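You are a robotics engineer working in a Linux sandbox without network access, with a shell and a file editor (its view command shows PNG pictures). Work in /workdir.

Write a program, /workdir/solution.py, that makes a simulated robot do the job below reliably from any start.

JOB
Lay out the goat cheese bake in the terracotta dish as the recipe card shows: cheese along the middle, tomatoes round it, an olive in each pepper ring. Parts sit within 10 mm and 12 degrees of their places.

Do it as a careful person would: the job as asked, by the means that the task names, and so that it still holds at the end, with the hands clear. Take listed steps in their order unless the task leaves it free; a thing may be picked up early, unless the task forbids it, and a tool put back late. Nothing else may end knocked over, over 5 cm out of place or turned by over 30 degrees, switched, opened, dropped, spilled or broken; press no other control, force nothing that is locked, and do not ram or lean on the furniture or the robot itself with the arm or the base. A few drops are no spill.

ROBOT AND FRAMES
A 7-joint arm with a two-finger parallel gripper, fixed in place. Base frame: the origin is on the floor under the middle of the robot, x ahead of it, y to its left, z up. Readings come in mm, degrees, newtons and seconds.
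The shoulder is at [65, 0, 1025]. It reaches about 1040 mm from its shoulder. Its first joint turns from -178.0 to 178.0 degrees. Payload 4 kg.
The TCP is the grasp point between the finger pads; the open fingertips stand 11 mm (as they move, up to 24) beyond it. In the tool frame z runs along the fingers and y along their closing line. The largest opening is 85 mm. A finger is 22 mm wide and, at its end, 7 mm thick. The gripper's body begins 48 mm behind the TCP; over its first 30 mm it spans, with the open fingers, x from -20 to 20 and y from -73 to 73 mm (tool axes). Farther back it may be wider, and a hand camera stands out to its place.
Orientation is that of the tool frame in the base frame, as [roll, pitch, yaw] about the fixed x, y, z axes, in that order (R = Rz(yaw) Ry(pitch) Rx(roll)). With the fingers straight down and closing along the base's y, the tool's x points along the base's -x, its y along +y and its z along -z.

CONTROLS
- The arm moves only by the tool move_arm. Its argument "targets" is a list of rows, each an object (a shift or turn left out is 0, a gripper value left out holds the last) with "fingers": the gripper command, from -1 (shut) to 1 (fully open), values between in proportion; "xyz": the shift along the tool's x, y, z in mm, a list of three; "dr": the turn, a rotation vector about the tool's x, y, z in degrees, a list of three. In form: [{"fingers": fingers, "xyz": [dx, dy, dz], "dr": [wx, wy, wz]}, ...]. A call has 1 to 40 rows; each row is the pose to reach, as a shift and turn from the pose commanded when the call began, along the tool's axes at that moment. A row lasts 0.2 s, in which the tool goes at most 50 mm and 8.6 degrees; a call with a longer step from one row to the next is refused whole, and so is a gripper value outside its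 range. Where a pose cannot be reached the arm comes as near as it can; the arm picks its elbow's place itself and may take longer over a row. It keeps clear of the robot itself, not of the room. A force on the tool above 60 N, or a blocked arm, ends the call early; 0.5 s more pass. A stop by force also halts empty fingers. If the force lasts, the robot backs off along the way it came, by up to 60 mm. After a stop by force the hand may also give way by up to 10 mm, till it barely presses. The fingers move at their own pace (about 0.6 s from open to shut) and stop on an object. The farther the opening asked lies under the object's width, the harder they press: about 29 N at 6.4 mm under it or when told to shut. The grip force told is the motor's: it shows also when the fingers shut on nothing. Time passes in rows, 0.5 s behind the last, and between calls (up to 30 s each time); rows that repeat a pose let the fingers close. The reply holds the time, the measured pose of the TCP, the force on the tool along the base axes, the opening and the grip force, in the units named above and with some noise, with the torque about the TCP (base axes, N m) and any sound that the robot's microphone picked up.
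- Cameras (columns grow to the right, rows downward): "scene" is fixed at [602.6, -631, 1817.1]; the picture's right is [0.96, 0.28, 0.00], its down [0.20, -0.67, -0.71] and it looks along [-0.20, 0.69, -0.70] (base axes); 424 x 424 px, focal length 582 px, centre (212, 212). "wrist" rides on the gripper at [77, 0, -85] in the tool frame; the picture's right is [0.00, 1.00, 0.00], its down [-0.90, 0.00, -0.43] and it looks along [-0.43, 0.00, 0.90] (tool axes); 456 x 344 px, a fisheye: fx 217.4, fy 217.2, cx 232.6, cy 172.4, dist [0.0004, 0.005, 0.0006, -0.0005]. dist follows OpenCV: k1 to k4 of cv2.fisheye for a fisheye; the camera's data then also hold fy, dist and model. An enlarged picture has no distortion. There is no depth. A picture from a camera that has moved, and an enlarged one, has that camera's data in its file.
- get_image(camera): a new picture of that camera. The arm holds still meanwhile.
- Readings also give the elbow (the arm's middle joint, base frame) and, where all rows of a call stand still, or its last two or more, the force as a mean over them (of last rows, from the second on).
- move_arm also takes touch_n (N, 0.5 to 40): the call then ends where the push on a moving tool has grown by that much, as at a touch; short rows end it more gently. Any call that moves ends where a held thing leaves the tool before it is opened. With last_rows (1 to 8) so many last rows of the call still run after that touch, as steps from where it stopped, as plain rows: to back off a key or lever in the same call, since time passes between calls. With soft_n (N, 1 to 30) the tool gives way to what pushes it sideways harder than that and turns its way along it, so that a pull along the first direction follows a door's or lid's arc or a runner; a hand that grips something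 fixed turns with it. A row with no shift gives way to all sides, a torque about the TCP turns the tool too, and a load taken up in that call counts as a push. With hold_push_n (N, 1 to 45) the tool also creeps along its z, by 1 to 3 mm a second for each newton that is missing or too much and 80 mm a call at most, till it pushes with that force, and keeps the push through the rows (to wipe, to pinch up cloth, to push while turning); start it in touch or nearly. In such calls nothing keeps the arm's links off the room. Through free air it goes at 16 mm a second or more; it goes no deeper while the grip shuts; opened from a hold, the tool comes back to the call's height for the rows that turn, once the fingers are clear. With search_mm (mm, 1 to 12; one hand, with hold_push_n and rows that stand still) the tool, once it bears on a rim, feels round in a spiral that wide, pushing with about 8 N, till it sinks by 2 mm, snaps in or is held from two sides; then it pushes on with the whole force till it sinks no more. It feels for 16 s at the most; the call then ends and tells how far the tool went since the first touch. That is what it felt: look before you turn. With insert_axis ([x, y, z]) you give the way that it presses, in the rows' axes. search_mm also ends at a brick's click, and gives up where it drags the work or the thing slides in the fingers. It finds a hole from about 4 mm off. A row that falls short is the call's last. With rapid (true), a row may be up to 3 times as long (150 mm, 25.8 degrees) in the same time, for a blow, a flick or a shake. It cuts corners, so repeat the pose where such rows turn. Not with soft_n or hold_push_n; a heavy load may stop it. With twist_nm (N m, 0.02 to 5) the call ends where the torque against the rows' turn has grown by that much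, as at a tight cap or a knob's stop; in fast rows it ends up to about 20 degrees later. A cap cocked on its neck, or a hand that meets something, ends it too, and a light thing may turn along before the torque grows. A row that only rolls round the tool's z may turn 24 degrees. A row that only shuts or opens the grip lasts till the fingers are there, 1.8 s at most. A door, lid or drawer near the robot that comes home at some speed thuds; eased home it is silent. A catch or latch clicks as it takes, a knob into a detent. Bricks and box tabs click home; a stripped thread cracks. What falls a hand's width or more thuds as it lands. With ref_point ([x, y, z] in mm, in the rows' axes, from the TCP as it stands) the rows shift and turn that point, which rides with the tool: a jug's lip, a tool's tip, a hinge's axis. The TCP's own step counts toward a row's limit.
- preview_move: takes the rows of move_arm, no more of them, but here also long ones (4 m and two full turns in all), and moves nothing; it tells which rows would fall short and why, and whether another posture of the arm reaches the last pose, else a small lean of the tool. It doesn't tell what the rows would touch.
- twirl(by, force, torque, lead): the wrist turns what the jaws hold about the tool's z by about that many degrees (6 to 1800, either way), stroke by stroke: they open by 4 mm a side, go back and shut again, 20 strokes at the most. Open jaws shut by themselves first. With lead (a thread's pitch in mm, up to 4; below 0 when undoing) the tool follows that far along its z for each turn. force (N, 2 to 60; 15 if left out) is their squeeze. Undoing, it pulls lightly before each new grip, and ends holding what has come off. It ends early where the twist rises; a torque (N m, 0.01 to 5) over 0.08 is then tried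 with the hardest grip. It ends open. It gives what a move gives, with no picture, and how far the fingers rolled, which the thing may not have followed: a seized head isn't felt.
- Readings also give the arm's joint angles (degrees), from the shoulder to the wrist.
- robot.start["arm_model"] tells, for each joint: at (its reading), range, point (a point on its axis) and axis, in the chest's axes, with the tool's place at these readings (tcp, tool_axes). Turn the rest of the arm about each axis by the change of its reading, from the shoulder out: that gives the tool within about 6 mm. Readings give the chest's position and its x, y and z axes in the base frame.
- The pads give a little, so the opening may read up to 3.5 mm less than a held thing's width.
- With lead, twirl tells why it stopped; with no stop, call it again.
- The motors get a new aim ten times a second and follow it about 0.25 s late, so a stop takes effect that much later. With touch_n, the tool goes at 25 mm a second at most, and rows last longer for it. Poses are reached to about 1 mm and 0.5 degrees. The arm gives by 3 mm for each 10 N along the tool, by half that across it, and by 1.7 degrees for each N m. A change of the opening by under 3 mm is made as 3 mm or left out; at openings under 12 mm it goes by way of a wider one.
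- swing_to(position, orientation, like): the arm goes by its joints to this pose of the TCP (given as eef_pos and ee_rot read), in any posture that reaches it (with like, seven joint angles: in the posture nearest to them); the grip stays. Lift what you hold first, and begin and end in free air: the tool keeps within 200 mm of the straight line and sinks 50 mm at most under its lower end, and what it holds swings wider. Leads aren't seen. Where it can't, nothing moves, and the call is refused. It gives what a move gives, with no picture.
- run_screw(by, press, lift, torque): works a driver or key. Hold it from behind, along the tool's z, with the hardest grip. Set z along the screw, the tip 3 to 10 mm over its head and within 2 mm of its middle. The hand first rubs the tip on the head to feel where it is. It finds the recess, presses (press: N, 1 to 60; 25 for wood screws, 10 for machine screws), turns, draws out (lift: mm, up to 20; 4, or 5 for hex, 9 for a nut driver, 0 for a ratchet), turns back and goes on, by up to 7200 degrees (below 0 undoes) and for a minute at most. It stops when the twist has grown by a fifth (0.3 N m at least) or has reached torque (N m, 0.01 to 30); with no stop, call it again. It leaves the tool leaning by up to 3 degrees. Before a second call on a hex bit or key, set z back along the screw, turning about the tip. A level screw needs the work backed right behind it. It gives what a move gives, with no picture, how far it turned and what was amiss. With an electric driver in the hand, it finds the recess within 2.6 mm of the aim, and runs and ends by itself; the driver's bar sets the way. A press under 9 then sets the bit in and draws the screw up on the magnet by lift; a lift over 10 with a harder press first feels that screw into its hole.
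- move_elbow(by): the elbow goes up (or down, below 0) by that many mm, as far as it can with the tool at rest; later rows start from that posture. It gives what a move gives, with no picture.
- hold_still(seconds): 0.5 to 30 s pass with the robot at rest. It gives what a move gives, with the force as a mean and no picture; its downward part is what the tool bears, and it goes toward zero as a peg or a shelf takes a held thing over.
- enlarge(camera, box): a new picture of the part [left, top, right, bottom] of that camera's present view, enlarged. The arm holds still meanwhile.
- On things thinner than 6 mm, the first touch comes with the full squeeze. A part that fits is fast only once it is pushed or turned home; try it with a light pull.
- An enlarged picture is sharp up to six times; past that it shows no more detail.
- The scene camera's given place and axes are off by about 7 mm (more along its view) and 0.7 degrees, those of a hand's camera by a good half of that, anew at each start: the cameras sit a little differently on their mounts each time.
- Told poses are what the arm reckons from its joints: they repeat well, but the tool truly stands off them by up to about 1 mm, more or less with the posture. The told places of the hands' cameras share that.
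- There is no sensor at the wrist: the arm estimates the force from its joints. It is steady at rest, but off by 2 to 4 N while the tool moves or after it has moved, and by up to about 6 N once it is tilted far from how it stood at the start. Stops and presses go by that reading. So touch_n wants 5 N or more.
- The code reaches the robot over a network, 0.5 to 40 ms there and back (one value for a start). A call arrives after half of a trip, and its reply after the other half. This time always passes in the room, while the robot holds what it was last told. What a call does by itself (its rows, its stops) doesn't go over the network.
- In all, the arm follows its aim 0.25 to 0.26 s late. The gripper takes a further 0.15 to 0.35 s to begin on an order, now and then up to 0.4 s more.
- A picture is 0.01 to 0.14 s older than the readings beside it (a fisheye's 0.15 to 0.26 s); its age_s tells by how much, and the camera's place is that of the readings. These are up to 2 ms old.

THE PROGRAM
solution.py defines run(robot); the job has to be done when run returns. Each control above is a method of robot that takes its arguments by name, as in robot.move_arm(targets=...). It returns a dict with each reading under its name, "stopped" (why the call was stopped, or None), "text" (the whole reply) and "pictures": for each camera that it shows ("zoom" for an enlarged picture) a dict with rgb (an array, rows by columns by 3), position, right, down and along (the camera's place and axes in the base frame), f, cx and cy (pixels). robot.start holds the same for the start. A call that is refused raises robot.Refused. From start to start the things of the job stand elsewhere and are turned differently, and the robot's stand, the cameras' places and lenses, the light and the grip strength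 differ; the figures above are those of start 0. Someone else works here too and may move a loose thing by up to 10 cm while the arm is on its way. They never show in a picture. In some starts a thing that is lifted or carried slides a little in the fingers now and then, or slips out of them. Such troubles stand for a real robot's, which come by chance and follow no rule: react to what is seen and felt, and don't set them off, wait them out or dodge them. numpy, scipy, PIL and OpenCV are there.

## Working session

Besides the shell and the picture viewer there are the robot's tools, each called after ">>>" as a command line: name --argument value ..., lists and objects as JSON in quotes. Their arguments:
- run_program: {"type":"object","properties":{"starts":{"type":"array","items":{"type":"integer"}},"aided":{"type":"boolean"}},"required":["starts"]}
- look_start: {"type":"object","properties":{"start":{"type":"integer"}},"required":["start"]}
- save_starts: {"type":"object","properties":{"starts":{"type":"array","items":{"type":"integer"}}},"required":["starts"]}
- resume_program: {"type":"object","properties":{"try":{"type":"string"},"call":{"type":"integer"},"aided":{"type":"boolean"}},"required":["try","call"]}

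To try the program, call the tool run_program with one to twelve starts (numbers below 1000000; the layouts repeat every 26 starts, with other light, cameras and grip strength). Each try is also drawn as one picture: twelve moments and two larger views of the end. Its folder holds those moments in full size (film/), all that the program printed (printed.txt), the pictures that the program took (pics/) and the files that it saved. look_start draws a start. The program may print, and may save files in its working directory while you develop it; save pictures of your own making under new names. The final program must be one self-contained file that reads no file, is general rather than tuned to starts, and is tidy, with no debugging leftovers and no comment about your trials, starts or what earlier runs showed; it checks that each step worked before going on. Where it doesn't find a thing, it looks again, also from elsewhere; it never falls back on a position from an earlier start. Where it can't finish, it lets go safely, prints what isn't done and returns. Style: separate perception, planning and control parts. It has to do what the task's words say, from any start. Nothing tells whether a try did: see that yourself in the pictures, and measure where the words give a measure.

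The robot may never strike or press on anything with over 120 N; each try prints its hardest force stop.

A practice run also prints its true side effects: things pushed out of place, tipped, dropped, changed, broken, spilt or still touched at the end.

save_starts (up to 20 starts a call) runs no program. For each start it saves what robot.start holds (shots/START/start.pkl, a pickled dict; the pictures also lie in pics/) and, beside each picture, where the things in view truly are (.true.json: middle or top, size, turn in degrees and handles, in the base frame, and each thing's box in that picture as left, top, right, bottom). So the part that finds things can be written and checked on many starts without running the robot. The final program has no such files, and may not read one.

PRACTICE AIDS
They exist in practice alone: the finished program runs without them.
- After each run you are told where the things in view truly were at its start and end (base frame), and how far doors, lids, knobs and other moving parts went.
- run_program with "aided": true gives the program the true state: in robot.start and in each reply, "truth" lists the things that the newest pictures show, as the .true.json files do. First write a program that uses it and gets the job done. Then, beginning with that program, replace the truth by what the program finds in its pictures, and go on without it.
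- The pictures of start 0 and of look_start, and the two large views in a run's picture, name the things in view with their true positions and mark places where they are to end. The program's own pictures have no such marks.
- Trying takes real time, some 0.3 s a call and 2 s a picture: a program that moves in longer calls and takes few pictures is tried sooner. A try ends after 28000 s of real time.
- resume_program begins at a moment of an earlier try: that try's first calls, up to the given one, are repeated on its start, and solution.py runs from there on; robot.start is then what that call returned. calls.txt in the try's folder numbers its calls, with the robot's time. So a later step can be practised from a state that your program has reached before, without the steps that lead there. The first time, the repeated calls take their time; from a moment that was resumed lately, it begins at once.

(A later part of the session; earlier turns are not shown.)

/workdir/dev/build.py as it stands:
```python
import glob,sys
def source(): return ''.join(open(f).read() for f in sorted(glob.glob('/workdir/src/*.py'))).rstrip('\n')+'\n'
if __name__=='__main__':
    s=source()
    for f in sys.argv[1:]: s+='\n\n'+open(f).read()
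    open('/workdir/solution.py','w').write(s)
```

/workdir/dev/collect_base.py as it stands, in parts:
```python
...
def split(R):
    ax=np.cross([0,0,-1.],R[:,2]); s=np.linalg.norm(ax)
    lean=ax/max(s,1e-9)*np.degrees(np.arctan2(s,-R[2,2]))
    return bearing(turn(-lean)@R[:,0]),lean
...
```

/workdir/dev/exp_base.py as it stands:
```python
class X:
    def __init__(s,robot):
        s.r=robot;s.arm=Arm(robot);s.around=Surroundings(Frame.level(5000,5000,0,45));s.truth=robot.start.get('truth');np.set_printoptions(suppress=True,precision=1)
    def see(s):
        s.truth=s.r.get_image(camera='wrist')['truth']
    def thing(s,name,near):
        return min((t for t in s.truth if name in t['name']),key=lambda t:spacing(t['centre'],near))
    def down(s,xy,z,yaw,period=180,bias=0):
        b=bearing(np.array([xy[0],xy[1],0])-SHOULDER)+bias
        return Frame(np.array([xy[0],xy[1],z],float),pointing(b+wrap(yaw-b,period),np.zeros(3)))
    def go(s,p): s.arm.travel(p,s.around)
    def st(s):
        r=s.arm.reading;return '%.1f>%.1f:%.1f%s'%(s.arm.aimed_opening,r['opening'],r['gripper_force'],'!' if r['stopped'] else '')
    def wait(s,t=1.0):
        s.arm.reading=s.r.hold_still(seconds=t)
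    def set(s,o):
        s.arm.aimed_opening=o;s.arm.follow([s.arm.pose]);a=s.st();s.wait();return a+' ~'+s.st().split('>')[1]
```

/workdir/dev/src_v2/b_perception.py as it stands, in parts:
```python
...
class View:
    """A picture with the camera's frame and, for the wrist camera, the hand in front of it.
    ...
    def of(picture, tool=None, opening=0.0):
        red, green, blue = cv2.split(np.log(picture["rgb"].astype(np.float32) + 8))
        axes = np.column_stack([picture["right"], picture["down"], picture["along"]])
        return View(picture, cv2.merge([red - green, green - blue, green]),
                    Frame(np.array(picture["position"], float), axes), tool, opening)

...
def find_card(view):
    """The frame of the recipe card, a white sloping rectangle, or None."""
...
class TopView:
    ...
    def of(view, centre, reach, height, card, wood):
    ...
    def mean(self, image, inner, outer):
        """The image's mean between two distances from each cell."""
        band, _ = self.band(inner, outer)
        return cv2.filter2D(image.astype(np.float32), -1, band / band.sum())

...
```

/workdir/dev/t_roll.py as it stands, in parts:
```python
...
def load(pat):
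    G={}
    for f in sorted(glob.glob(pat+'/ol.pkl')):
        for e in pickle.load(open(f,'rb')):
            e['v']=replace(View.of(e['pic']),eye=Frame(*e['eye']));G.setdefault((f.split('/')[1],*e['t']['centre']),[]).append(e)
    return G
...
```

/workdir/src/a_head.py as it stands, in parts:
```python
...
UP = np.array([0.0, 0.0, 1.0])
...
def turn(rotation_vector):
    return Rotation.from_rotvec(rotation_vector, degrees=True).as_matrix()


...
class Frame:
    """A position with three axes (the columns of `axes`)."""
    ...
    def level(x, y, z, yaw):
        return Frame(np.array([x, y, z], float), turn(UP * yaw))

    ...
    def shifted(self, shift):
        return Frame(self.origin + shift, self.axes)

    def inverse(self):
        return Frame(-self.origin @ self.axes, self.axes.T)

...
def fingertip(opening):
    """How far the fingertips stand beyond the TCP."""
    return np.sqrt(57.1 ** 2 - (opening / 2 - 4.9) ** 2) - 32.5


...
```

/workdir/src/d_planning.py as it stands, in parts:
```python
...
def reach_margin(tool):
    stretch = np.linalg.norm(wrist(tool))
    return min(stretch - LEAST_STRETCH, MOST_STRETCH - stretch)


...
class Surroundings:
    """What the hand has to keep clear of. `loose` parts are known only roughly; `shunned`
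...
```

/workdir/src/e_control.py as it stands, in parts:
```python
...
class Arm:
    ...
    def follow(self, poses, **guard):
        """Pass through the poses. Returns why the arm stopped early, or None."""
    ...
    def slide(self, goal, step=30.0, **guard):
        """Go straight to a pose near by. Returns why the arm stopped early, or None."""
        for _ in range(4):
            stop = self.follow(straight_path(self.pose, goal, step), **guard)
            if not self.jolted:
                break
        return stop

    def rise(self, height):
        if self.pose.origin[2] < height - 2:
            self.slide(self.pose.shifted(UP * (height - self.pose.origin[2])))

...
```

View /workdir/view/a.png

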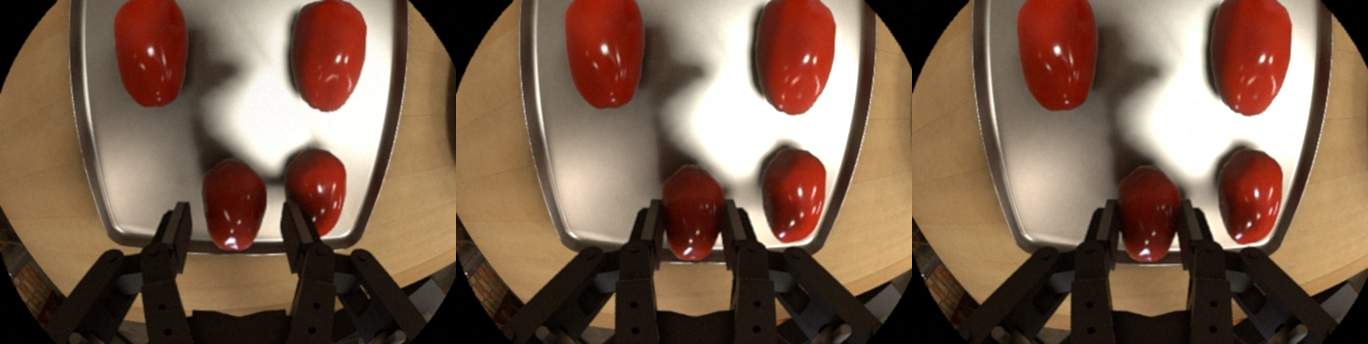

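```bash
cd /workdir; cat > dev/t_ts.py <<'EOF'
import pickle,cv2,numpy as np,sys
D=pickle.load(open(sys.argv[1],'rb'))
def gap(rgb):
    r=rgb[275:300,150:320,0].astype(float)
    bg=np.median(r[:,75:95],axis=1)[:,None]
    return np.clip((r-45)/(bg*.8-45),0,1).sum(1).mean()
for d in D:
    a,b=gap(d['first']['rgb']),gap(d['last']['rgb']);f=lambda g:d['op']+(g-b)/(a-b)*(54.5-d['op'])
    print(d['k'],d['n'],d['aim'],d['s'],'\n    ',' '.join('%.1f'%f(gap(p['rgb'])) for p in d['P']))
EOF
python3 dev/t_ts.py runs/038_start15/d.pkl
```

```text
0 0 33.1 1.4s 35.1:13.3 > 2.0s 35.5:8.9 > 0.7s 35.5:8.9 
     35.1 35.0 34.8 34.9 34.8 34.9 35.1 35.2 35.0 35.3 35.2 35.3 35.2 35.4 35.6 35.1 35.4 35.4
0 1 33.1 1.2s 34.8:13.2 > 2.0s 34.8:4.6 > 0.7s 34.8:4.9 
     35.0 34.8 34.6 34.2 34.1 34.3 34.3 34.8 35.1 35.3 34.9 33.6 33.9 34.2 34.6 35.1 34.8 35.0
0 2 33.1 1.2s 35.1:6.5 > 2.0s 35.1:5.9 > 0.7s 35.1:6.5 
     35.6 35.0 35.3 35.2 35.2 35.2 35.0 35.4 35.3 35.0 35.3 35.4 35.2 35.1 35.0 35.2 35.2 35.0
1 0 35.5 1.2s 33.2:25.5 > 1.8s 37.2:0.1! > 0.7s 37.2:0.1 
     35.6 35.2 33.5 32.4 32.2 31.8 31.5 31.5 31.6 36.3 37.0 37.2 37.1 37.1 36.9 37.3 37.2 37.0
1 1 35.5 1.2s 35.5:1.0 > 2.0s 35.5:0.6 > 0.7s 35.5:0.6 
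     35.3 35.5 35.3 35.4 35.6 35.4 35.3 35.5 35.3 35.5 35.3 35.4 35.3 35.2 35.5 35.3 35.5 35.5
2 0 33.1 1.2s 35.1:12.6 > 2.0s 35.5:8.5 > 0.7s 35.5:8.9 
     35.5 36.1 35.6 36.1 36.1 36.1 35.8 36.5 36.3 36.0 35.9 36.1 36.0 35.6 36.0 36.1 36.8 35.8
2 1 33.1 1.2s 35.5:13.9 > 2.0s 35.5:11.2 > 0.7s 35.5:11.5 
     35.4 35.3 35.1 35.0 35.7 36.0 35.5 35.3 36.2 35.1 35.8 35.6 35.5 35.7 36.4 36.3 35.4 35.3
2 2 33.1 1.2s 35.9:11.1 > 2.1s 35.9:10.4 > 0.7s 35.9:10.7 
     36.3 36.0 36.1 36.2 36.3 35.9 36.4 36.3 35.7 35.8 35.8 36.0 35.8 35.8 35.8 36.5 36.3 36.0
3 0 35.5 1.2s 36.5:5.8 > 2.0s 36.5:5.7 > 0.7s 36.5:5.6 
     36.5 36.2 36.8 36.4 36.3 36.3 36.6 36.2 36.7 36.8 36.4 36.8 36.7 36.3 36.5 36.5 36.6 37.1
3 1 35.5 1.2s 36.9:5.5 > 2.0s 36.9:5.9 > 0.7s 36.9:5.7 
     37.4 37.5 36.8 36.8 37.0 36.9 37.0 37.2 36.9 37.6 36.7 37.2 37.1 37.0 37.2 37.0 37.1 37.0
3 2 35.5 1.4s 37.2:7.5 > 2.0s 37.2:5.6 > 0.7s 37.2:5.7 
     37.2 37.0 36.4 36.9 36.7 37.5 37.4 37.0 38.1 37.3 37.3 37.4 37.1 38.0 36.8 37.8 37.6 37.3
```

```bash
cd /workdir; cat > dev/t_grip2.py <<'EOF'
import re,glob,sys
rows=[]
for d in sorted(sum([glob.glob(p) for p in sys.argv[1:]],[])):
    L=open(d+'/trace.txt').read().split('\n');out=[];plan=None;ks=[]
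    for i,l in enumerate(L):
        m=re.search(r'recheck_part (\w+)',l)
        if m and ' pick' in L[i-1]:
            G=[re.search(r'op (\S+)/(\S+) g (\S+)',x) for x in L[i+1:i+5]]
            if all(G[:3]) and 'hold_still' in L[i+3]:
                if m[1]=='olive' and float(G[2][1])>16: ks.append(float(G[2][3])/(float(G[2][1])-float(G[2][2])))
                if m[1]=='tomato':
                    h=re.search(r'HELD \[\s*(\S+)\s+(\S+)\s+(\S+)\s*\] yaw (\S+)',L[i+3]);dur=float(L[i+2].split()[0])-float(L[i+1].split()[0])
                    out.append('%s%s/%s(%.1fs g%.0f z%s x%s)'%('!' if 'left' in L[i+2] else '',G[2][1],G[2][3],dur,float(G[0][2])-38.5,h[3] if h else '',h[1] if h else ''))
    print(d[5:],'k%.1f'%(sum(ks)/max(1,len(ks))),*out[:7])
EOF
python3 dev/t_grip2.py 'runs/030_*' 'runs/034_*' 'runs/024_*' 'runs/025_*'| sort -k2
```

```text
024_start15 k0.0
024_start26 k0.0
024_start28 k0.0
025_start20 k1.7 37.0/6.5(1.5s g16 z15.6 x-0.5) 35.3/3.5(1.5s g16 z17.1 x-0.6) 37.0/6.1(1.5s g16 z15.9 x-1.4) 36.3/5.8(1.5s g16 z18.6 x-0.9) 37.0/6.4(1.6s g16 z16. x0.1) 37.3/6.4(1.5s g16 z15.3 x-2.8)
030_start12 k2.0 36.0/4.5(1.5s g16 z19.2 x1.7) 36.0/5.8(1.5s g16 z18. x1.4) 36.4/7.5(1.7s g16 z15. x1.5) 36.0/5.7(1.6s g16 z18.3 x1.2) 36.0/6.0(1.7s g16 z18.8 x0.4) 36.4/7.4(1.8s g16 z15.1 x0.1)
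034_start12 k2.0 36.0/7.2(1.5s g16 z18.3 x-0.4) 36.4/6.8(1.5s g16 z17.6 x-0.3) 36.4/7.9(2.0s g16 z16.2 x0.2) 36.0/6.8(1.6s g16 z19.7 x0.) 36.4/5.8(1.7s g16 z18.1 x0.7) 36.8/7.0(1.6s g16 z16.2 x-0.1)
025_start2 k2.0 36.3/7.0(1.5s g16 z16. x1.1) 35.7/4.4(1.7s g16 z19.7 x-0.7) 60.3/0.0(1.9s g16 z x) 35.7/4.8(1.5s g16 z17.4 x-1.3) 34.8/3.6(1.5s g16 z18.8 x1.) 36.9/6.5(1.5s g16 z16.1 x0.6) 36.3/7.7(2.0s g16 z17.1 x-0.4)
030_start1 k2.1 36.0/5.4(1.7s g16 z19.6 x0.3) 36.0/4.7(1.5s g16 z19.6 x0.6) 36.3/6.7(2.0s g16 z19. x0.5) 36.0/5.5(1.7s g16 z19. x1.4) 36.3/8.3(1.7s g16 z17.6 x2.7) 36.3/6.9(1.5s g16 z14.4 x1.4)
030_start9 k2.1 36.4/5.8(1.7s g16 z18.8 x1.5) 36.0/4.9(1.5s g16 z20. x0.2) 36.4/6.5(1.5s g16 z14.5 x-0.3) 36.0/6.0(1.7s g16 z16.9 x0.7) 36.7/7.4(1.5s g16 z18.1 x-2.5) 36.4/6.9(1.7s g16 z15.4 x0.4)
025_start1 k2.3 36.9/6.8(1.6s g16 z15.7 x1.2) 36.0/6.4(1.5s g16 z16.5 x1.1) 33.9/0.9(1.5s g16 z x) 33.3/0.1(1.6s g16 z x)
025_start3 k2.5 36.4/7.9(2.0s g16 z14.8 x0.1) 36.4/7.8(1.8s g16 z15.9 x-0.3) 36.4/7.9(1.5s g16 z15. x0.4) 36.4/8.6(2.2s g16 z16.4 x-2.2) 36.4/7.6(1.6s g16 z15.2 x0.2) 36.0/7.0(1.5s g16 z18.9 x-0.7)
030_start11 k2.5 36.4/8.6(1.5s g16 z18.4 x0.6) 36.0/6.5(1.7s g16 z17.6 x1.7) 36.4/9.4(1.7s g16 z16.3 x1.6) 36.4/6.9(1.5s g16 z18.1 x1.) 36.0/6.5(1.5s g16 z19.4 x-0.) 36.7/8.1(2.0s g16 z15.8 x0.2)
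030_start4 k2.8 36.0/7.4(1.5s g16 z19.7 x-0.4) 36.0/6.1(1.5s g16 z19.7 x0.6) 37.2/10.2(1.5s g8 z17.8 x-1.9) 36.3/7.0(1.5s g16 z18.2 x0.7) 36.3/7.8(1.7s g16 z17.9 x0.) 36.3/7.7(1.8s g16 z15. x0.)
025_start18 k2.8 36.4/8.8(2.0s g16 z15.9 x-0.9) 36.0/8.1(1.5s g16 z15.2 x0.4) 36.0/8.1(1.5s g16 z15.2 x-1.) 36.4/8.2(1.5s g16 z16.4 x-0.) 36.0/8.2(1.5s g16 z14.6 x0.2) 36.0/9.9(1.5s g16 z14.9 x0.7)
030_start13 k3.0 35.6/6.2(1.6s g16 z18.4 x1.4) 35.6/5.9(1.8s g16 z20.2 x0.5) 36.5/8.4(1.6s g16 z16.2 x0.4) 35.6/6.3(1.5s g16 z18.5 x1.3) 35.1/6.0(1.5s g16 z19.6 x1.7) 35.6/6.7(1.5s g16 z19.5 x-0.)
030_start10 k3.1 36.0/8.9(1.5s g16 z17.8 x0.3) 36.0/7.4(1.5s g16 z19.3 x0.4) 36.5/9.0(1.6s g16 z14.7 x0.9) 35.7/7.1(1.7s g16 z19.6 x1.) 36.0/8.1(1.5s g16 z19.4 x-1.8) 36.0/8.6(1.9s g16 z17.9 x1.5) 36.5/8.8(1.7s g16 z15. x1.2)
034_start21 k3.2 36.0/7.4(1.5s g16 z19.5 x0.) 35.5/6.9(1.8s g16 z18.1 x0.2) 36.4/10.0(1.7s g16 z16.4 x-0.9) 36.0/8.9(1.5s g16 z18.5 x-0.5) 35.5/6.2(1.5s g16 z19.4 x0.) 36.4/9.7(1.5s g16 z16.3 x-0.9)
025_start0 k3.2 36.4/9.4(2.0s g16 z16. x-0.8) 36.0/9.3(1.5s g16 z18.2 x-2.) 36.4/10.5(2.0s g8 z16.3 x-0.7) 36.4/8.8(1.5s g16 z16.5 x-1.5) 36.4/8.9(1.5s g16 z15.1 x-1.8) 36.4/9.3(1.5s g16 z15.1 x-1.5)
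030_start16 k3.3 36.0/7.7(1.7s g16 z18.1 x-0.9) 36.0/8.3(1.5s g16 z17.9 x-1.7) 36.0/7.9(1.7s g16 z16.2 x0.) 36.4/11.1(1.8s g16 z20. x-3.3) 36.0/8.4(1.9s g16 z17.1 x-2.9) 36.0/8.3(1.5s g16 z17. x-1.3)
034_start22 k3.4 36.0/7.5(2.0s g16 z19.4 x-0.2) 35.5/7.3(2.0s g16 z19.3 x-0.6) 36.5/10.4(2.0s g16 z16. x-0.1) 36.0/8.0(1.5s g16 z17.6 x-0.7) 36.0/10.7(2.0s g16 z17.1 x-1.2) !34.0/1.5(2.3s g16 z16.7 x-3.3) 36.5/11.1(2.0s g16 z15.9 x0.2)
034_start23 k3.5 36.5/8.4(1.5s g16 z17.3 x1.2) 36.1/7.0(1.7s g16 z19. x0.6) 36.5/9.0(1.5s g16 z15.6 x0.5) 35.0/4.7(1.5s g16 z17.6 x1.) 36.1/7.7(1.6s g16 z17.8 x1.) 36.1/7.6(1.5s g16 z18. x0.7)
034_start19 k3.7 36.1/8.5(1.7s g16 z20. x-0.8) 36.1/9.0(1.6s g16 z18.1 x0.1) 36.3/11.8(2.1s g16 z15.7 x-0.6) 36.1/7.9(1.6s g16 z19.6 x0.1) 36.1/5.9(1.7s g16 z18.3 x-1.6) 36.3/12.2(2.0s g16 z15.4 x-0.6)
025_start7 k4.0 36.1/10.5(2.2s g16 z16.1 x0.1) 36.1/7.1(1.5s g16 z17.9 x0.5) 36.1/11.3(2.0s g16 z16.2 x0.1) 36.1/10.7(2.2s g16 z15.7 x0.3) 36.1/10.8(2.1s g16 z15.5 x-0.9) 36.1/9.8(2.0s g16 z15.1 x0.1)
030_start8 k4.1 35.5/11.1(1.7s g16 z19.6 x1.6) 35.2/7.3(2.2s g16 z20.1 x-1.2) 36.0/9.7(2.2s g16 z15.5 x1.1) 36.0/9.9(2.2s g16 z19.2 x0.6) 35.5/9.4(2.0s g16 z18.6 x2.2) 35.5/8.9(1.7s g16 z17.8 x0.3)
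030_start6 k4.5 35.2/8.9(1.6s g16 z19.7 x0.3) 35.2/11.3(1.5s g16 z19.4 x0.5) 35.6/12.9(1.5s g16 z15.1 x1.7) 35.6/7.3(1.5s g16 z18.1 x1.2) 35.6/13.3(1.8s g16 z17.8 x0.5) 36.0/12.0(2.4s g16 z15. x0.2)
030_start5 k4.6 35.3/8.1(2.2s g16 z18.5 x0.1) 35.6/10.2(2.0s g16 z19.4 x-0.7) 36.0/11.2(2.2s g16 z14.7 x-0.9) 36.0/9.1(1.7s g16 z17.5 x0.) 34.4/5.6(1.7s g16 z18.4 x0.2) 35.6/8.4(1.5s g16 z19.3 x0.2)
030_start14 k4.8 35.7/10.2(1.7s g16 z18.7 x-0.9) 35.7/10.2(2.4s g16 z18. x-1.5) 35.7/7.8(1.5s g8 z19.1 x-0.9) 34.5/6.9(1.7s g16 z20. x-1.4) 34.8/7.2(1.7s g16 z16.8 x-1.) 36.0/11.7(2.0s g16 z16.2 x-1.7)
034_start17 k5.0 !33.6/1.4(2.3s g16 z17.6 x0.8) !33.1/0.0(1.9s g16 z x) 35.7/13.0(1.7s g16 z18. x-0.8) 35.7/9.9(2.3s g16 z18.1 x-0.) 35.7/11.4(1.7s g16 z17.5 x-0.7) !32.8/0.1(2.0s g16 z x) 35.1/11.3(2.9s g16 z19.7 x0.7)
025_start15 k5.2 35.5/9.7(2.2s g16 z14.3 x1.2) 35.1/9.9(1.8s g16 z18.2 x-0.4) 35.5/13.1(2.2s g16 z15.1 x1.5) 35.9/9.1(2.2s g16 z14.4 x-0.2) 35.9/10.3(2.0s g16 z15.6 x-0.4) 35.5/8.9(2.2s g16 z16.6 x1.)
```

```bash
cd /workdir; cat > dev/exp19.py <<'EOF'
import time
def run(robot):
    x=X(robot);arm=x.arm;arm.rise(1075);rng=np.random.default_rng(1)
    card=find_card(View.of(robot.start['pictures']['scene']));x.around=Surroundings(card)
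    T=robot.start['truth'];log=open('trace.txt','w')
    items=[t for t in T if 'tomato' in t['name']]
    def rows(o,n=1):
        t0=arm.reading['clock'];arm.aimed_opening=o
        arm.reading=r=robot.move_arm(targets=[{'fingers':o/42.5-1}]*n)
        return '%.1f:%.0f%s%s'%(r['opening'],r['gripper_force'],'!'*bool(r['stopped']),'~'*(r['clock']-t0>1.55))
    def close(o):
        a=rows(o);b=rows(o)
        return a if a.split(':')[0]==b.split(':')[0] else a+'>'+b
    S=[('33.1hi',11,lambda:close(33.1)),('33.1lo',7,lambda:close(33.1)),('36.3',9,lambda:close(36.3)),
       ('al-re-36',9,lambda:rows(38.8)+rows(48)[:0]+'/'+close(36)),('al-36',9,lambda:rows(39.2)+'/'+close(36)),('al-re-33.1',9,lambda:rows(38.8)+rows(52)[:0]+'/'+close(33.1))]
    for k,t in enumerate(items):
      try:
        w=38.5;name,low,act=S[k]
        def at(t):
            p=x.down(t['centre'],t['foot_top_z'][0]+low+fingertip(w),t['yaw'])
            if reach_margin(p.shifted(UP*60))<10:
                c=Frame(np.array(t['centre'],float),p.axes)
                p=max((c@Frame(np.zeros(3),turn([0,a,0]))@c.inverse()@p for a in (-14,14)),key=reach_margin).shifted(UP*2)
            return p
        arm.aimed_opening=w+16;x.go(at(t).shifted(UP*60))
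        x.see();t=x.thing(t['name'],t['centre']);p=at(t);x.go(p.shifted(UP*60))
        arm.slide(p,8);out=[]
        for n in range(12):
            rows(w+16);arm.follow([p@Frame.level(0,rng.uniform(.3,1.2)*(-1)**n,0,rng.uniform(1,2.5)*(-1)**(n//2))])
            out.append(act())
            if arm.reading['gripper_force']<1.6 and arm.opening<arm.aimed_opening+.5: out.append('BROKEN');break
        print(name,' '.join(out),file=log,flush=True)
        rows(w+16,2);arm.slide(p.shifted(UP*60),20)
      except (Trouble,robot.Refused) as e: print(k,e,file=log,flush=True);arm.rise(860)
EOF
python3 dev/build.py dev/exp_base.py dev/exp19.py
```

```text
(no output)
```

>>> run_program --starts '[15,17,14,5]' --aided true

```text
start 15: the program ran to its end; ended at 382 s after 337 calls; force stops 0; side effects: bake tomato broken; bake tomato broken; picture: runs/039_start15/film.png
truly, at the start (base frame, mm): terracotta dish middle [410.0, 368.0, 762.0], turned -40.0 degrees; plum tomato middle [94.0, 617.0, 760.0], turned 38.0 degrees; plum tomato middle [146.0, 544.0, 760.0], turned 45.0 degrees; plum tomato middle [164.0, 666.0, 760.0], turned 42.0 degrees; plum tomato middle [216.0, 593.0, 760.0], turned 29.0 degrees; plum tomato middle [233.0, 715.0, 760.0], turned 30.0 degrees; plum tomato middle [285.0, 642.0, 760.0], turned 44.0 degrees; goat cheese round middle [359.0, 145.0, 750.0], turned -34.0 degrees; pepper ring middle [655.0, 194.0, 757.0], turned 106.0 degrees; black olive middle [620.0, 150.0, 760.0], turned -101.0 degrees; goat cheese round middle [533.0, 94.0, 762.0], turned -153.0 degrees; pepper ring middle [263.0, 211.0, 745.0], turned 123.0 degrees; black olive middle [430.0, 91.0, 748.0], turned 116.0 degrees; goat cheese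 round middle [740.0, 184.0, 750.0], turned 14.0 degrees; pepper ring middle [666.0, -60.0, 757.0], turned -160.0 degrees; black olive middle [795.0, 2.0, 749.0], turned 47.0 degrees
truly, at the end (base frame, mm): terracotta dish middle [410.0, 368.0, 762.0], turned -40.0 degrees; plum tomato middle [93.0, 617.0, 760.0], turned 38.0 degrees; plum tomato middle [146.0, 544.0, 760.0], turned 44.0 degrees; plum tomato middle [163.0, 666.0, 760.0], turned 40.0 degrees; plum tomato middle [215.0, 593.0, 760.0], turned 27.0 degrees; plum tomato middle [233.0, 716.0, 760.0], turned 31.0 degrees; plum tomato middle [284.0, 642.0, 760.0], turned 44.0 degrees; goat cheese round middle [359.0, 145.0, 750.0], turned -34.0 degrees; pepper ring middle [655.0, 194.0, 757.0], turned 106.0 degrees; black olive middle [620.0, 150.0, 760.0], turned -101.0 degrees; goat cheese round middle [533.0, 94.0, 762.0], turned -153.0 degrees; pepper ring middle [263.0, 211.0, 745.0], turned 123.0 degrees; black olive middle [430.0, 91.0, 748.0], turned 116.0 degrees; goat cheese round middle [740.0, 184.0, 750.0], turned 14.0 degrees; pepper ring middle [666.0, -60.0, 757.0], turned -160.0 degrees; black olive middle [795.0, 2.0, 749.0], turned 47.0 degrees

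start 17: the program ran to its end; ended at 441 s after 387 calls; force stops 0; side effects: bake tomato broken; bake tomato broken; bake tomato broken; picture: runs/039_start17/film.png
truly, at the start (base frame, mm): terracotta dish middle [309.0, 413.0, 762.0], turned -46.0 degrees; plum tomato middle [-16.0, 611.0, 760.0], turned 49.0 degrees; plum tomato middle [49.0, 548.0, 760.0], turned 55.0 degrees; plum tomato middle [44.0, 672.0, 760.0], turned 52.0 degrees; plum tomato middle [108.0, 609.0, 760.0], turned 39.0 degrees; plum tomato middle [103.0, 733.0, 760.0], turned 41.0 degrees; plum tomato middle [167.0, 670.0, 760.0], turned 55.0 degrees; goat cheese round middle [518.0, -55.0, 756.0], turned -35.0 degrees; pepper ring middle [317.0, 178.0, 745.0], turned 112.0 degrees; black olive middle [570.0, -21.0, 748.0], turned -36.0 degrees; goat cheese round middle [569.0, 149.0, 762.0], turned 139.0 degrees; pepper ring middle [416.0, 22.0, 745.0], turned 14.0 degrees; black olive middle [539.0, 75.0, 760.0], turned 161.0 degrees; goat cheese round middle [226.0, 253.0, 750.0], turned 7.0 degrees; pepper ring middle [672.0, 1.0, 745.0], turned -123.0 degrees; black olive middle [583.0, 335.0, 748.0], turned -1.0 degrees
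truly, at the end (base frame, mm): terracotta dish middle [309.0, 413.0, 762.0], turned -46.0 degrees; plum tomato middle [-17.0, 612.0, 760.0], turned 49.0 degrees; plum tomato middle [48.0, 548.0, 760.0], turned 54.0 degrees; plum tomato middle [44.0, 673.0, 760.0], turned 51.0 degrees; plum tomato middle [107.0, 610.0, 760.0], turned 39.0 degrees; plum tomato middle [103.0, 734.0, 760.0], turned 45.0 degrees; plum tomato middle [167.0, 671.0, 760.0], turned 54.0 degrees; goat cheese round middle [518.0, -55.0, 756.0], turned -35.0 degrees; pepper ring middle [317.0, 178.0, 745.0], turned 112.0 degrees; black olive middle [570.0, -21.0, 748.0], turned -36.0 degrees; goat cheese round middle [569.0, 149.0, 762.0], turned 139.0 degrees; pepper ring middle [416.0, 22.0, 745.0], turned 14.0 degrees; black olive middle [539.0, 75.0, 760.0], turned 161.0 degrees; goat cheese round middle [226.0, 253.0, 750.0], turned 7.0 degrees; pepper ring middle [672.0, 1.0, 745.0], turned -123.0 degrees; black olive middle [583.0, 335.0, 748.0], turned -1.0 degrees

start 14: the program ran to its end; ended at 372 s after 332 calls; force stops 0; side effects: bake tomato broken; bake tomato broken; bake tomato broken; picture: runs/039_start14/film.png
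truly, at the start (base frame, mm): terracotta dish middle [496.0, 82.0, 762.0], turned -89.0 degrees; plum tomato middle [363.0, 489.0, 760.0], turned 5.0 degrees; plum tomato middle [366.0, 399.0, 760.0], turned 12.0 degrees; plum tomato middle [447.0, 492.0, 760.0], turned 9.0 degrees; plum tomato middle [451.0, 402.0, 760.0], turned -4.0 degrees; plum tomato middle [532.0, 496.0, 760.0], turned -2.0 degrees; plum tomato middle [536.0, 406.0, 760.0], turned 11.0 degrees; goat cheese round middle [300.0, 38.0, 750.0], turned 136.0 degrees; pepper ring middle [294.0, -155.0, 751.0], turned 28.0 degrees; black olive middle [296.0, -316.0, 748.0], turned 26.0 degrees; goat cheese round middle [556.0, -382.0, 750.0], turned -95.0 degrees; pepper ring middle [440.0, -286.0, 757.0], turned 171.0 degrees; black olive middle [425.0, -172.0, 760.0], turned 133.0 degrees; goat cheese round middle [564.0, -188.0, 762.0], turned -132.0 degrees; pepper ring middle [481.0, -407.0, 745.0], turned 98.0 degrees; black olive middle [322.0, -363.0, 748.0], turned -175.0 degrees
truly, at the end (base frame, mm): terracotta dish middle [496.0, 82.0, 762.0], turned -89.0 degrees; plum tomato middle [366.0, 400.0, 760.0], turned 12.0 degrees; plum tomato middle [447.0, 492.0, 760.0], turned 9.0 degrees; plum tomato middle [451.0, 402.0, 760.0], turned -4.0 degrees; plum tomato middle [531.0, 496.0, 760.0], turned -4.0 degrees; plum tomato middle [537.0, 405.0, 760.0], turned 12.0 degrees; goat cheese round middle [300.0, 38.0, 750.0], turned 136.0 degrees; pepper ring middle [294.0, -155.0, 751.0], turned 28.0 degrees; black olive middle [296.0, -316.0, 748.0], turned 26.0 degrees; goat cheese round middle [556.0, -382.0, 750.0], turned -95.0 degrees; pepper ring middle [440.0, -286.0, 757.0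], turned 171.0 degrees; black olive middle [425.0, -172.0, 760.0], turned 133.0 degrees; goat cheese round middle [564.0, -188.0, 762.0], turned -132.0 degrees; pepper ring middle [481.0, -407.0, 745.0], turned 98.0 degrees; black olive middle [322.0, -363.0, 748.0], turned -175.0 degrees; draining tray middle [449.0, 447.0, 747.0], turned -88.0 degrees

start 5: the program ran to its end; ended at 335 s after 293 calls; force stops 0; side effects: bake tomato broken; bake tomato broken; picture: runs/039_start5/film.png
truly, at the start (base frame, mm): terracotta dish middle [317.0, 329.0, 762.0], turned 149.0 degrees; plum tomato middle [48.0, 630.0, 760.0], turned 41.0 degrees; plum tomato middle [104.0, 559.0, 760.0], turned 48.0 degrees; plum tomato middle [115.0, 682.0, 760.0], turned 45.0 degrees; plum tomato middle [170.0, 612.0, 760.0], turned 32.0 degrees; plum tomato middle [181.0, 735.0, 760.0], turned 33.0 degrees; plum tomato middle [237.0, 664.0, 760.0], turned 47.0 degrees; goat cheese round middle [670.0, -44.0, 750.0], turned -177.0 degrees; pepper ring middle [777.0, 152.0, 745.0], turned 94.0 degrees; black olive middle [651.0, 225.0, 748.0], turned 89.0 degrees; goat cheese round middle [531.0, -82.0, 756.0], turned -160.0 degrees; pepper ring middle [428.0, 20.0, 745.0], turned 95.0 degrees; black olive middle [580.0, 76.0, 760.0], turned -23.0 degrees; goat cheese round middle [510.0, 92.0, 762.0], turned -180.0 degrees; pepper ring middle [651.0, 325.0, 745.0], turned 117.0 degrees; black olive middle [547.0, 38.0, 760.0], turned -27.0 degrees
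truly, at the end (base frame, mm): terracotta dish middle [317.0, 329.0, 762.0], turned 149.0 degrees; plum tomato middle [47.0, 630.0, 760.0], turned 41.0 degrees; plum tomato middle [102.0, 558.0, 760.0], turned 45.0 degrees; plum tomato middle [115.0, 681.0, 760.0], turned 43.0 degrees; plum tomato middle [170.0, 613.0, 760.0], turned 31.0 degrees; plum tomato middle [181.0, 736.0, 760.0], turned 35.0 degrees; plum tomato middle [235.0, 664.0, 760.0], turned 46.0 degrees; goat cheese round middle [670.0, -44.0, 750.0], turned -177.0 degrees; pepper ring middle [777.0, 152.0, 745.0], turned 94.0 degrees; black olive middle [651.0, 225.0, 748.0], turned 89.0 degrees; goat cheese round middle [531.0, -82.0, 756.0], turned -160.0 degrees; pepper ring middle [428.0, 20.0, 745.0], turned 95.0 degrees; black olive middle [580.0, 76.0, 760.0], turned -23.0 degrees; goat cheese round middle [510.0, 92.0, 762.0], turned -180.0 degrees; pepper ring middle [651.0, 325.0, 745.0], turned 117.0 degrees; black olive middle [547.0, 38.0, 760.0], turned -27.0 degrees
```

```bash
cd /workdir; for d in runs/039*; do echo "== $d"; cat $d/trace.txt; done
```

```text
== runs/039_start14
33.1hi 35.7:11~ 36.0:12~ 35.7:8 35.7:10 35.7:12~ 36.0:9 35.1:11 35.1:9~ 35.1:16>35.7:10 35.1:11 35.7:10~ 35.7:8
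33.1lo 36.0:12~ 36.0:12~ 36.0:12~ 36.0:12~ 36.0:12~ 36.0:12~ 36.0:11~ 36.0:9 36.0:11~ 36.0:12~ 36.0:12~ 35.7:12~
36.3 36.8:0!~ 36.8:0 36.8:0 36.8:0 36.8:0 36.8:0 36.8:0 36.8:0 36.8:0 36.8:0 36.8:0 36.8:0
al-re-36 38.9:0/37.1:4 38.9:0/37.1:5 38.9:0/37.1:5 38.9:0/37.7:4 38.9:0/37.1:4 38.9:0/37.1:4>37.7:4 38.9:0/37.1:4 38.9:0/37.1:4 38.9:0/37.1:4 38.9:0/37.1:4 38.9:0/37.1:4 38.9:0/37.1:4
al-36 38.9:0/37.1:6 39.1:0/37.1:6 39.7:0/37.1:5>36.8:6 39.1:0/37.1:5 39.7:0/36.8:6 39.1:0/37.1:5 39.7:0/36.8:6 39.1:0/36.8:6 39.1:0/31.6:20>36.5:0! 39.7:0/36.5:0 39.7:0/36.5:0 39.7:0/36.5:0
al-re-33.1 38.9:0/35.7:9~ 38.9:0/32.8:0~>35.1:0! 38.3:0/33.1:0 BROKEN
== runs/039_start15
33.1hi 35.5:8~ 35.5:7 35.1:9~ 35.1:9~ 35.1:10 35.5:9~ 35.5:7 35.1:8~ 35.1:7~ 35.1:8~ 34.8:8 35.1:9
33.1lo 35.9:13 35.9:12~ 35.9:12~ 35.9:13~ 35.9:10 35.9:10~ 35.5:14 35.5:13~ 35.9:10~ 35.9:12~ 35.5:12~ 35.9:13~
36.3 37.2:3 36.9:0!~ 36.9:0 36.9:0 36.9:0 36.9:0 36.9:0 36.9:0 36.9:0 36.9:0 36.9:0 36.9:0
al-re-36 38.8:0/34.8:31>36.5:0! 38.4:0/36.5:0 38.4:0/36.5:0 39.1:0/36.5:0 39.1:0/36.5:0 39.1:0/36.5:0 39.1:0/36.5:0 39.1:0/36.5:0 39.1:0/36.5:0 39.1:0/36.5:0 39.1:0/36.5:0 39.1:0/36.5:0
al-36 39.1:0/33.2:22>38.8:0! 39.5:0/35.5:0 BROKEN
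al-re-33.1 38.8:0/35.9:13~ 38.8:0/35.9:13~ 39.1:0/35.5:9~ 38.8:0/35.9:10~ 39.1:0/35.9:10~ 38.8:0/35.9:11~ 38.8:0/35.9:10~ 38.8:0/35.5:12 38.4:0/35.5:12~ 38.8:0/35.9:10~ 38.8:0/35.9:10~ 38.8:0/35.9:10~
== runs/039_start17
33.1hi 35.7:10~ 36.0:11~ 35.1:10~ 35.7:10~ 35.7:10~ 35.7:9~ 35.1:10~ 35.1:10~ 35.7:8~>35.1:11 35.7:10~ 35.1:8 35.1:9~
33.1lo 33.6:0!~ 33.6:0 33.6:0 33.6:0 33.6:0 33.6:0 33.6:0 33.6:0 33.6:0 33.6:0 33.6:0 33.6:0
36.3 36.8:4>37.1:5 36.8:3 37.1:3 36.8:0!~ 36.8:0 36.8:0 36.8:0 36.8:0 36.8:0 36.8:0 36.8:0 36.8:0
al-re-36 38.9:1/37.1:4 38.9:0/37.7:4 38.9:0/37.7:4 38.9:0/37.1:4 38.9:0/37.7:4 38.9:0/37.1:4~ 38.9:0/37.1:3 38.9:0/37.1:5 38.9:0/37.1:4 38.9:0/37.1:4 38.9:0/37.1:4 38.9:0/37.1:4
al-36 39.7:0/36.8:4 39.7:0/32.8:22>36.5:0! 39.7:0/36.5:0 39.7:0/36.5:0 39.7:0/36.5:0 39.7:0/36.5:0 39.7:0/36.5:0 39.1:0/36.5:0 39.1:0/36.5:0 39.1:0/36.5:0 39.1:0/36.5:0 39.1:0/36.5:0
al-re-33.1 39.1:0/35.7:10~ 38.9:0/36.0:11~ 38.9:0/35.7:11~ 38.9:0/35.7:11~ 38.3:0/36.0:11~ 38.9:0/35.1:12~ 39.1:0/35.1:13~ 39.1:0/35.1:9~ 38.3:0/35.7:11 38.3:0/35.7:9~ 38.9:0/35.1:10~ 38.3:0/35.1:9~
== runs/039_start5
33.1hi 36.0:11~ 36.4:12~ 35.6:10~ 36.0:10~ 36.0:8 35.6:11~ 35.6:8 35.6:9 36.0:9 36.0:11~ 35.6:9 35.3:11~
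33.1lo 36.0:10~ 36.0:12~ 36.0:11~ 35.6:11~ 36.0:10 36.0:11~ 36.0:9 36.0:11~ 36.0:11~ 36.0:9 35.6:11~ 36.0:12~
36.3 36.7:0!~ BROKEN
al-re-36 38.9:1/37.6:5 39.2:0/37.6:4 38.9:0/37.3:4 38.9:0/37.3:4 38.9:0/37.3:3 38.9:0/37.3:3 38.9:0/37.3:4 38.9:1/37.3:4 38.9:0/37.3:4 38.9:1/37.6:4 38.9:0/37.3:4 38.9:0/37.3:4
al-36 38.9:0/37.3:3 39.6:0/32.4:22>36.4:0! BROKEN
al-re-33.1 38.9:0/36.0:9~ 38.9:0/35.6:9 38.9:0/36.0:9 38.9:0/36.0:8 38.9:0/36.0:9 38.9:0/35.6:11~ 38.9:0/35.6:8~ 38.9:0/35.6:8 38.9:0/35.6:9 38.9:0/35.6:8 38.9:0/35.6:9 38.9:0/35.6:9
```

```bash
cd /workdir; cat > dev/exp20.py <<'EOF'
import time
AIM=31.8
def run(robot):
    x=X(robot);arm=x.arm;arm.rise(1075);rng=np.random.default_rng()
    card=find_card(View.of(robot.start['pictures']['scene']));x.around=Surroundings(card)
    T=robot.start['truth'];log=open('trace.txt','w')
    items=[t for t in T if 'tomato' in t['name']]
    def rows(o,n=1):
        t0=arm.reading['clock'];arm.aimed_opening=o
        arm.reading=r=robot.move_arm(targets=[{'fingers':o/42.5-1}]*n)
        return '%.1f:%.0f%s%s'%(r['opening'],r['gripper_force'],'!'*bool(r['stopped']),'~'*(r['clock']-t0>1.55))
    def close(o):
        a=rows(o);b=rows(o)
        return a if a.split(':')[0]==b.split(':')[0] else a+'>'+b
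    for k,t in enumerate(items):
      try:
        w=38.5;low=(9,11)[k%2]
        def at(t):
            p=x.down(t['centre'],t['foot_top_z'][0]+low+fingertip(w),t['yaw'])
            if reach_margin(p.shifted(UP*60))<10:
                c=Frame(np.array(t['centre'],float),p.axes)
                p=max((c@Frame(np.zeros(3),turn([0,a,0]))@c.inverse()@p for a in (-14,14)),key=reach_margin).shifted(UP*2)
            return p
        arm.aimed_opening=w+16;x.go(at(t).shifted(UP*60))
        x.see();t=x.thing(t['name'],t['centre']);p=at(t)@Frame.level(*rng.uniform(-1,1,2),0,rng.uniform(-1,1));x.go(p.shifted(UP*60))
        arm.slide(p,8);out=[]
        for n in range(3):
            if n: rows(w+16);arm.follow([p@Frame.level(0,rng.uniform(.3,1.2)*(-1)**n,0,rng.uniform(1,2.5)*(-1)**n)])
            time.sleep(rng.uniform(0,.1));out.append(close(AIM))
            if arm.reading['gripper_force']<1.6 and arm.opening<arm.aimed_opening+.7: out.append('BROKEN');break
        print(' '.join(out),end=' | ',file=log,flush=True)
        rows(w+16,2);arm.slide(p.shifted(UP*60),20)
      except (Trouble,robot.Refused) as e: print(k,e,file=log,flush=True);arm.rise(860)
    arm.rise(900)
EOF
python3 dev/build.py dev/exp_base.py dev/exp20.py
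```

```text
(no output)
```

>>> run_program --starts '[15,17,14,5,6,15,17,14]' --aided true

```text
start 15: the program ran to its end; ended at 132 s after 100 calls; force stops 0; side effects: none; picture: runs/040_start15/film.png
truly, at the start (base frame, mm): terracotta dish middle [410.0, 368.0, 762.0], turned -40.0 degrees; plum tomato middle [94.0, 617.0, 760.0], turned 38.0 degrees; plum tomato middle [146.0, 544.0, 760.0], turned 45.0 degrees; plum tomato middle [164.0, 666.0, 760.0], turned 42.0 degrees; plum tomato middle [216.0, 593.0, 760.0], turned 29.0 degrees; plum tomato middle [233.0, 715.0, 760.0], turned 30.0 degrees; plum tomato middle [285.0, 642.0, 760.0], turned 44.0 degrees; goat cheese round middle [359.0, 145.0, 750.0], turned -34.0 degrees; pepper ring middle [655.0, 194.0, 757.0], turned 106.0 degrees; black olive middle [620.0, 150.0, 760.0], turned -101.0 degrees; goat cheese round middle [533.0, 94.0, 762.0], turned -153.0 degrees; pepper ring middle [263.0, 211.0, 745.0], turned 123.0 degrees; black olive middle [430.0, 91.0, 748.0], turned 116.0 degrees; goat cheese round middle [740.0, 184.0, 750.0], turned 14.0 degrees; pepper ring middle [666.0, -60.0, 757.0], turned -160.0 degrees; black olive middle [795.0, 2.0, 749.0], turned 47.0 degrees
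truly, at the end (base frame, mm): terracotta dish middle [410.0, 368.0, 762.0], turned -40.0 degrees; plum tomato middle [94.0, 616.0, 760.0], turned 38.0 degrees; plum tomato middle [145.0, 544.0, 760.0], turned 44.0 degrees; plum tomato middle [165.0, 664.0, 760.0], turned 40.0 degrees; plum tomato middle [215.0, 593.0, 760.0], turned 29.0 degrees; plum tomato middle [234.0, 715.0, 760.0], turned 31.0 degrees; plum tomato middle [285.0, 641.0, 760.0], turned 42.0 degrees; goat cheese round middle [359.0, 145.0, 750.0], turned -34.0 degrees; pepper ring middle [655.0, 194.0, 757.0], turned 106.0 degrees; black olive middle [620.0, 150.0, 760.0], turned -101.0 degrees; goat cheese round middle [533.0, 94.0, 762.0], turned -153.0 degrees; pepper ring middle [263.0, 211.0, 745.0], turned 123.0 degrees; black olive middle [430.0, 91.0, 748.0], turned 116.0 degrees; goat cheese round middle [740.0, 184.0, 750.0], turned 14.0 degrees; pepper ring middle [666.0, -60.0, 757.0], turned -160.0 degrees; black olive middle [795.0, 2.0, 749.0], turned 47.0 degrees

start 17: the program ran to its end; ended at 136 s after 101 calls; force stops 0; side effects: bake tomato broken; picture: runs/040_start17/film.png
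truly, at the start (base frame, mm): terracotta dish middle [309.0, 413.0, 762.0], turned -46.0 degrees; plum tomato middle [-16.0, 611.0, 760.0], turned 49.0 degrees; plum tomato middle [49.0, 548.0, 760.0], turned 55.0 degrees; plum tomato middle [44.0, 672.0, 760.0], turned 52.0 degrees; plum tomato middle [108.0, 609.0, 760.0], turned 39.0 degrees; plum tomato middle [103.0, 733.0, 760.0], turned 41.0 degrees; plum tomato middle [167.0, 670.0, 760.0], turned 55.0 degrees; goat cheese round middle [518.0, -55.0, 756.0], turned -35.0 degrees; pepper ring middle [317.0, 178.0, 745.0], turned 112.0 degrees; black olive middle [570.0, -21.0, 748.0], turned -36.0 degrees; goat cheese round middle [569.0, 149.0, 762.0], turned 139.0 degrees; pepper ring middle [416.0, 22.0, 745.0], turned 14.0 degrees; black olive middle [539.0, 75.0, 760.0], turned 161.0 degrees; goat cheese round middle [226.0, 253.0, 750.0], turned 7.0 degrees; pepper ring middle [672.0, 1.0, 745.0], turned -123.0 degrees; black olive middle [583.0, 335.0, 748.0], turned -1.0 degrees
truly, at the end (base frame, mm): terracotta dish middle [309.0, 413.0, 762.0], turned -46.0 degrees; plum tomato middle [-16.0, 611.0, 760.0], turned 47.0 degrees; plum tomato middle [49.0, 547.0, 760.0], turned 52.0 degrees; plum tomato middle [45.0, 671.0, 760.0], turned 50.0 degrees; plum tomato middle [107.0, 609.0, 760.0], turned 38.0 degrees; plum tomato middle [120.0, 707.0, 760.0], turned 41.0 degrees; plum tomato middle [167.0, 670.0, 760.0], turned 53.0 degrees; goat cheese round middle [518.0, -55.0, 756.0], turned -35.0 degrees; pepper ring middle [317.0, 178.0, 745.0], turned 112.0 degrees; black olive middle [570.0, -21.0, 748.0], turned -36.0 degrees; goat cheese round middle [569.0, 149.0, 762.0], turned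 139.0 degrees; pepper ring middle [416.0, 22.0, 745.0], turned 14.0 degrees; black olive middle [539.0, 75.0, 760.0], turned 161.0 degrees; goat cheese round middle [226.0, 253.0, 750.0], turned 7.0 degrees; pepper ring middle [672.0, 1.0, 745.0], turned -123.0 degrees; black olive middle [583.0, 335.0, 748.0], turned -1.0 degrees

start 14: the program ran to its end; ended at 134 s after 100 calls; force stops 0; side effects: none; picture: runs/040_start14/film.png
truly, at the start (base frame, mm): terracotta dish middle [496.0, 82.0, 762.0], turned -89.0 degrees; plum tomato middle [363.0, 489.0, 760.0], turned 5.0 degrees; plum tomato middle [366.0, 399.0, 760.0], turned 12.0 degrees; plum tomato middle [447.0, 492.0, 760.0], turned 9.0 degrees; plum tomato middle [451.0, 402.0, 760.0], turned -4.0 degrees; plum tomato middle [532.0, 496.0, 760.0], turned -2.0 degrees; plum tomato middle [536.0, 406.0, 760.0], turned 11.0 degrees; goat cheese round middle [300.0, 38.0, 750.0], turned 136.0 degrees; pepper ring middle [294.0, -155.0, 751.0], turned 28.0 degrees; black olive middle [296.0, -316.0, 748.0], turned 26.0 degrees; goat cheese round middle [556.0, -382.0, 750.0], turned -95.0 degrees; pepper ring middle [440.0, -286.0, 757.0], turned 171.0 degrees; black olive middle [425.0, -172.0, 760.0], turned 133.0 degrees; goat cheese round middle [564.0, -188.0, 762.0], turned -132.0 degrees; pepper ring middle [481.0, -407.0, 745.0], turned 98.0 degrees; black olive middle [322.0, -363.0, 748.0], turned -175.0 degrees
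truly, at the end (base frame, mm): terracotta dish middle [496.0, 82.0, 762.0], turned -89.0 degrees; plum tomato middle [362.0, 487.0, 760.0], turned 3.0 degrees; plum tomato middle [366.0, 399.0, 760.0], turned 11.0 degrees; plum tomato middle [447.0, 492.0, 760.0], turned 9.0 degrees; plum tomato middle [450.0, 402.0, 760.0], turned -6.0 degrees; plum tomato middle [533.0, 495.0, 760.0], turned -3.0 degrees; plum tomato middle [536.0, 406.0, 760.0], turned 11.0 degrees; goat cheese round middle [300.0, 38.0, 750.0], turned 136.0 degrees; pepper ring middle [294.0, -155.0, 751.0], turned 28.0 degrees; black olive middle [296.0, -316.0, 748.0], turned 26.0 degrees; goat cheese round middle [556.0, -382.0, 750.0], turned -95.0 degrees; pepper ring middle [440.0, -286.0, 757.0], turned 171.0 degrees; black olive middle [425.0, -172.0, 760.0], turned 133.0 degrees; goat cheese round middle [564.0, -188.0, 762.0], turned -132.0 degrees; pepper ring middle [481.0, -407.0, 745.0], turned 98.0 degrees; black olive middle [322.0, -363.0, 748.0], turned -175.0 degrees

start 5: the program ran to its end; ended at 133 s after 100 calls; force stops 0; side effects: none; picture: runs/040_start5/film.png
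truly, at the start (base frame, mm): terracotta dish middle [317.0, 329.0, 762.0], turned 149.0 degrees; plum tomato middle [48.0, 630.0, 760.0], turned 41.0 degrees; plum tomato middle [104.0, 559.0, 760.0], turned 48.0 degrees; plum tomato middle [115.0, 682.0, 760.0], turned 45.0 degrees; plum tomato middle [170.0, 612.0, 760.0], turned 32.0 degrees; plum tomato middle [181.0, 735.0, 760.0], turned 33.0 degrees; plum tomato middle [237.0, 664.0, 760.0], turned 47.0 degrees; goat cheese round middle [670.0, -44.0, 750.0], turned -177.0 degrees; pepper ring middle [777.0, 152.0, 745.0], turned 94.0 degrees; black olive middle [651.0, 225.0, 748.0], turned 89.0 degrees; goat cheese round middle [531.0, -82.0, 756.0], turned -160.0 degrees; pepper ring middle [428.0, 20.0, 745.0], turned 95.0 degrees; black olive middle [580.0, 76.0, 760.0], turned -23.0 degrees; goat cheese round middle [510.0, 92.0, 762.0], turned -180.0 degrees; pepper ring middle [651.0, 325.0, 745.0], turned 117.0 degrees; black olive middle [547.0, 38.0, 760.0], turned -27.0 degrees
truly, at the end (base frame, mm): terracotta dish middle [317.0, 329.0, 762.0], turned 149.0 degrees; plum tomato middle [48.0, 628.0, 760.0], turned 39.0 degrees; plum tomato middle [104.0, 558.0, 760.0], turned 47.0 degrees; plum tomato middle [115.0, 681.0, 760.0], turned 42.0 degrees; plum tomato middle [170.0, 610.0, 760.0], turned 30.0 degrees; plum tomato middle [182.0, 735.0, 760.0], turned 34.0 degrees; plum tomato middle [238.0, 663.0, 760.0], turned 46.0 degrees; goat cheese round middle [670.0, -44.0, 750.0], turned -177.0 degrees; pepper ring middle [777.0, 152.0, 745.0], turned 94.0 degrees; black olive middle [651.0, 225.0, 748.0], turned 89.0 degrees; goat cheese round middle [531.0, -82.0, 756.0], turned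 -160.0 degrees; pepper ring middle [428.0, 20.0, 745.0], turned 95.0 degrees; black olive middle [580.0, 76.0, 760.0], turned -23.0 degrees; goat cheese round middle [510.0, 92.0, 762.0], turned -180.0 degrees; pepper ring middle [651.0, 325.0, 745.0], turned 117.0 degrees; black olive middle [547.0, 38.0, 760.0], turned -27.0 degrees

start 6: the program ran to its end; ended at 133 s after 99 calls; force stops 0; side effects: none; picture: runs/040_start6/film.png
truly, at the start (base frame, mm): terracotta dish middle [443.0, 419.0, 762.0], turned 56.0 degrees; plum tomato middle [146.0, 624.0, 760.0], turned 45.0 degrees; plum tomato middle [206.0, 557.0, 760.0], turned 52.0 degrees; plum tomato middle [209.0, 681.0, 760.0], turned 49.0 degrees; plum tomato middle [269.0, 614.0, 760.0], turned 36.0 degrees; plum tomato middle [272.0, 738.0, 760.0], turned 38.0 degrees; plum tomato middle [332.0, 672.0, 760.0], turned 51.0 degrees; goat cheese round middle [442.0, 134.0, 750.0], turned 167.0 degrees; pepper ring middle [693.0, 397.0, 745.0], turned 88.0 degrees; black olive middle [704.0, 30.0, 760.0], turned 142.0 degrees; goat cheese round middle [798.0, 220.0, 750.0], turned 98.0 degrees; pepper ring middle [762.0, -19.0, 745.0], turned 167.0 degrees; black olive middle [506.0, 117.0, 760.0], turned -129.0 degrees; goat cheese round middle [654.0, 271.0, 762.0], turned 85.0 degrees; pepper ring middle [683.0, 156.0, 757.0], turned -147.0 degrees; black olive middle [540.0, 244.0, 748.0], turned -86.0 degrees
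truly, at the end (base frame, mm): terracotta dish middle [443.0, 419.0, 762.0], turned 56.0 degrees; plum tomato middle [146.0, 623.0, 760.0], turned 44.0 degrees; plum tomato middle [206.0, 556.0, 760.0], turned 51.0 degrees; plum tomato middle [210.0, 682.0, 760.0], turned 48.0 degrees; plum tomato middle [269.0, 615.0, 760.0], turned 35.0 degrees; plum tomato middle [272.0, 737.0, 760.0], turned 39.0 degrees; plum tomato middle [333.0, 671.0, 760.0], turned 53.0 degrees; goat cheese round middle [442.0, 134.0, 750.0], turned 167.0 degrees; pepper ring middle [693.0, 397.0, 745.0], turned 88.0 degrees; black olive middle [704.0, 30.0, 760.0], turned 142.0 degrees; goat cheese round middle [798.0, 220.0, 750.0], turned 98.0 degrees; pepper ring middle [762.0, -19.0, 745.0], turned 167.0 degrees; black olive middle [506.0, 117.0, 760.0], turned -129.0 degrees; goat cheese round middle [654.0, 271.0, 762.0], turned 85.0 degrees; pepper ring middle [683.0, 156.0, 757.0], turned -147.0 degrees; black olive middle [540.0, 244.0, 748.0], turned -86.0 degrees
```

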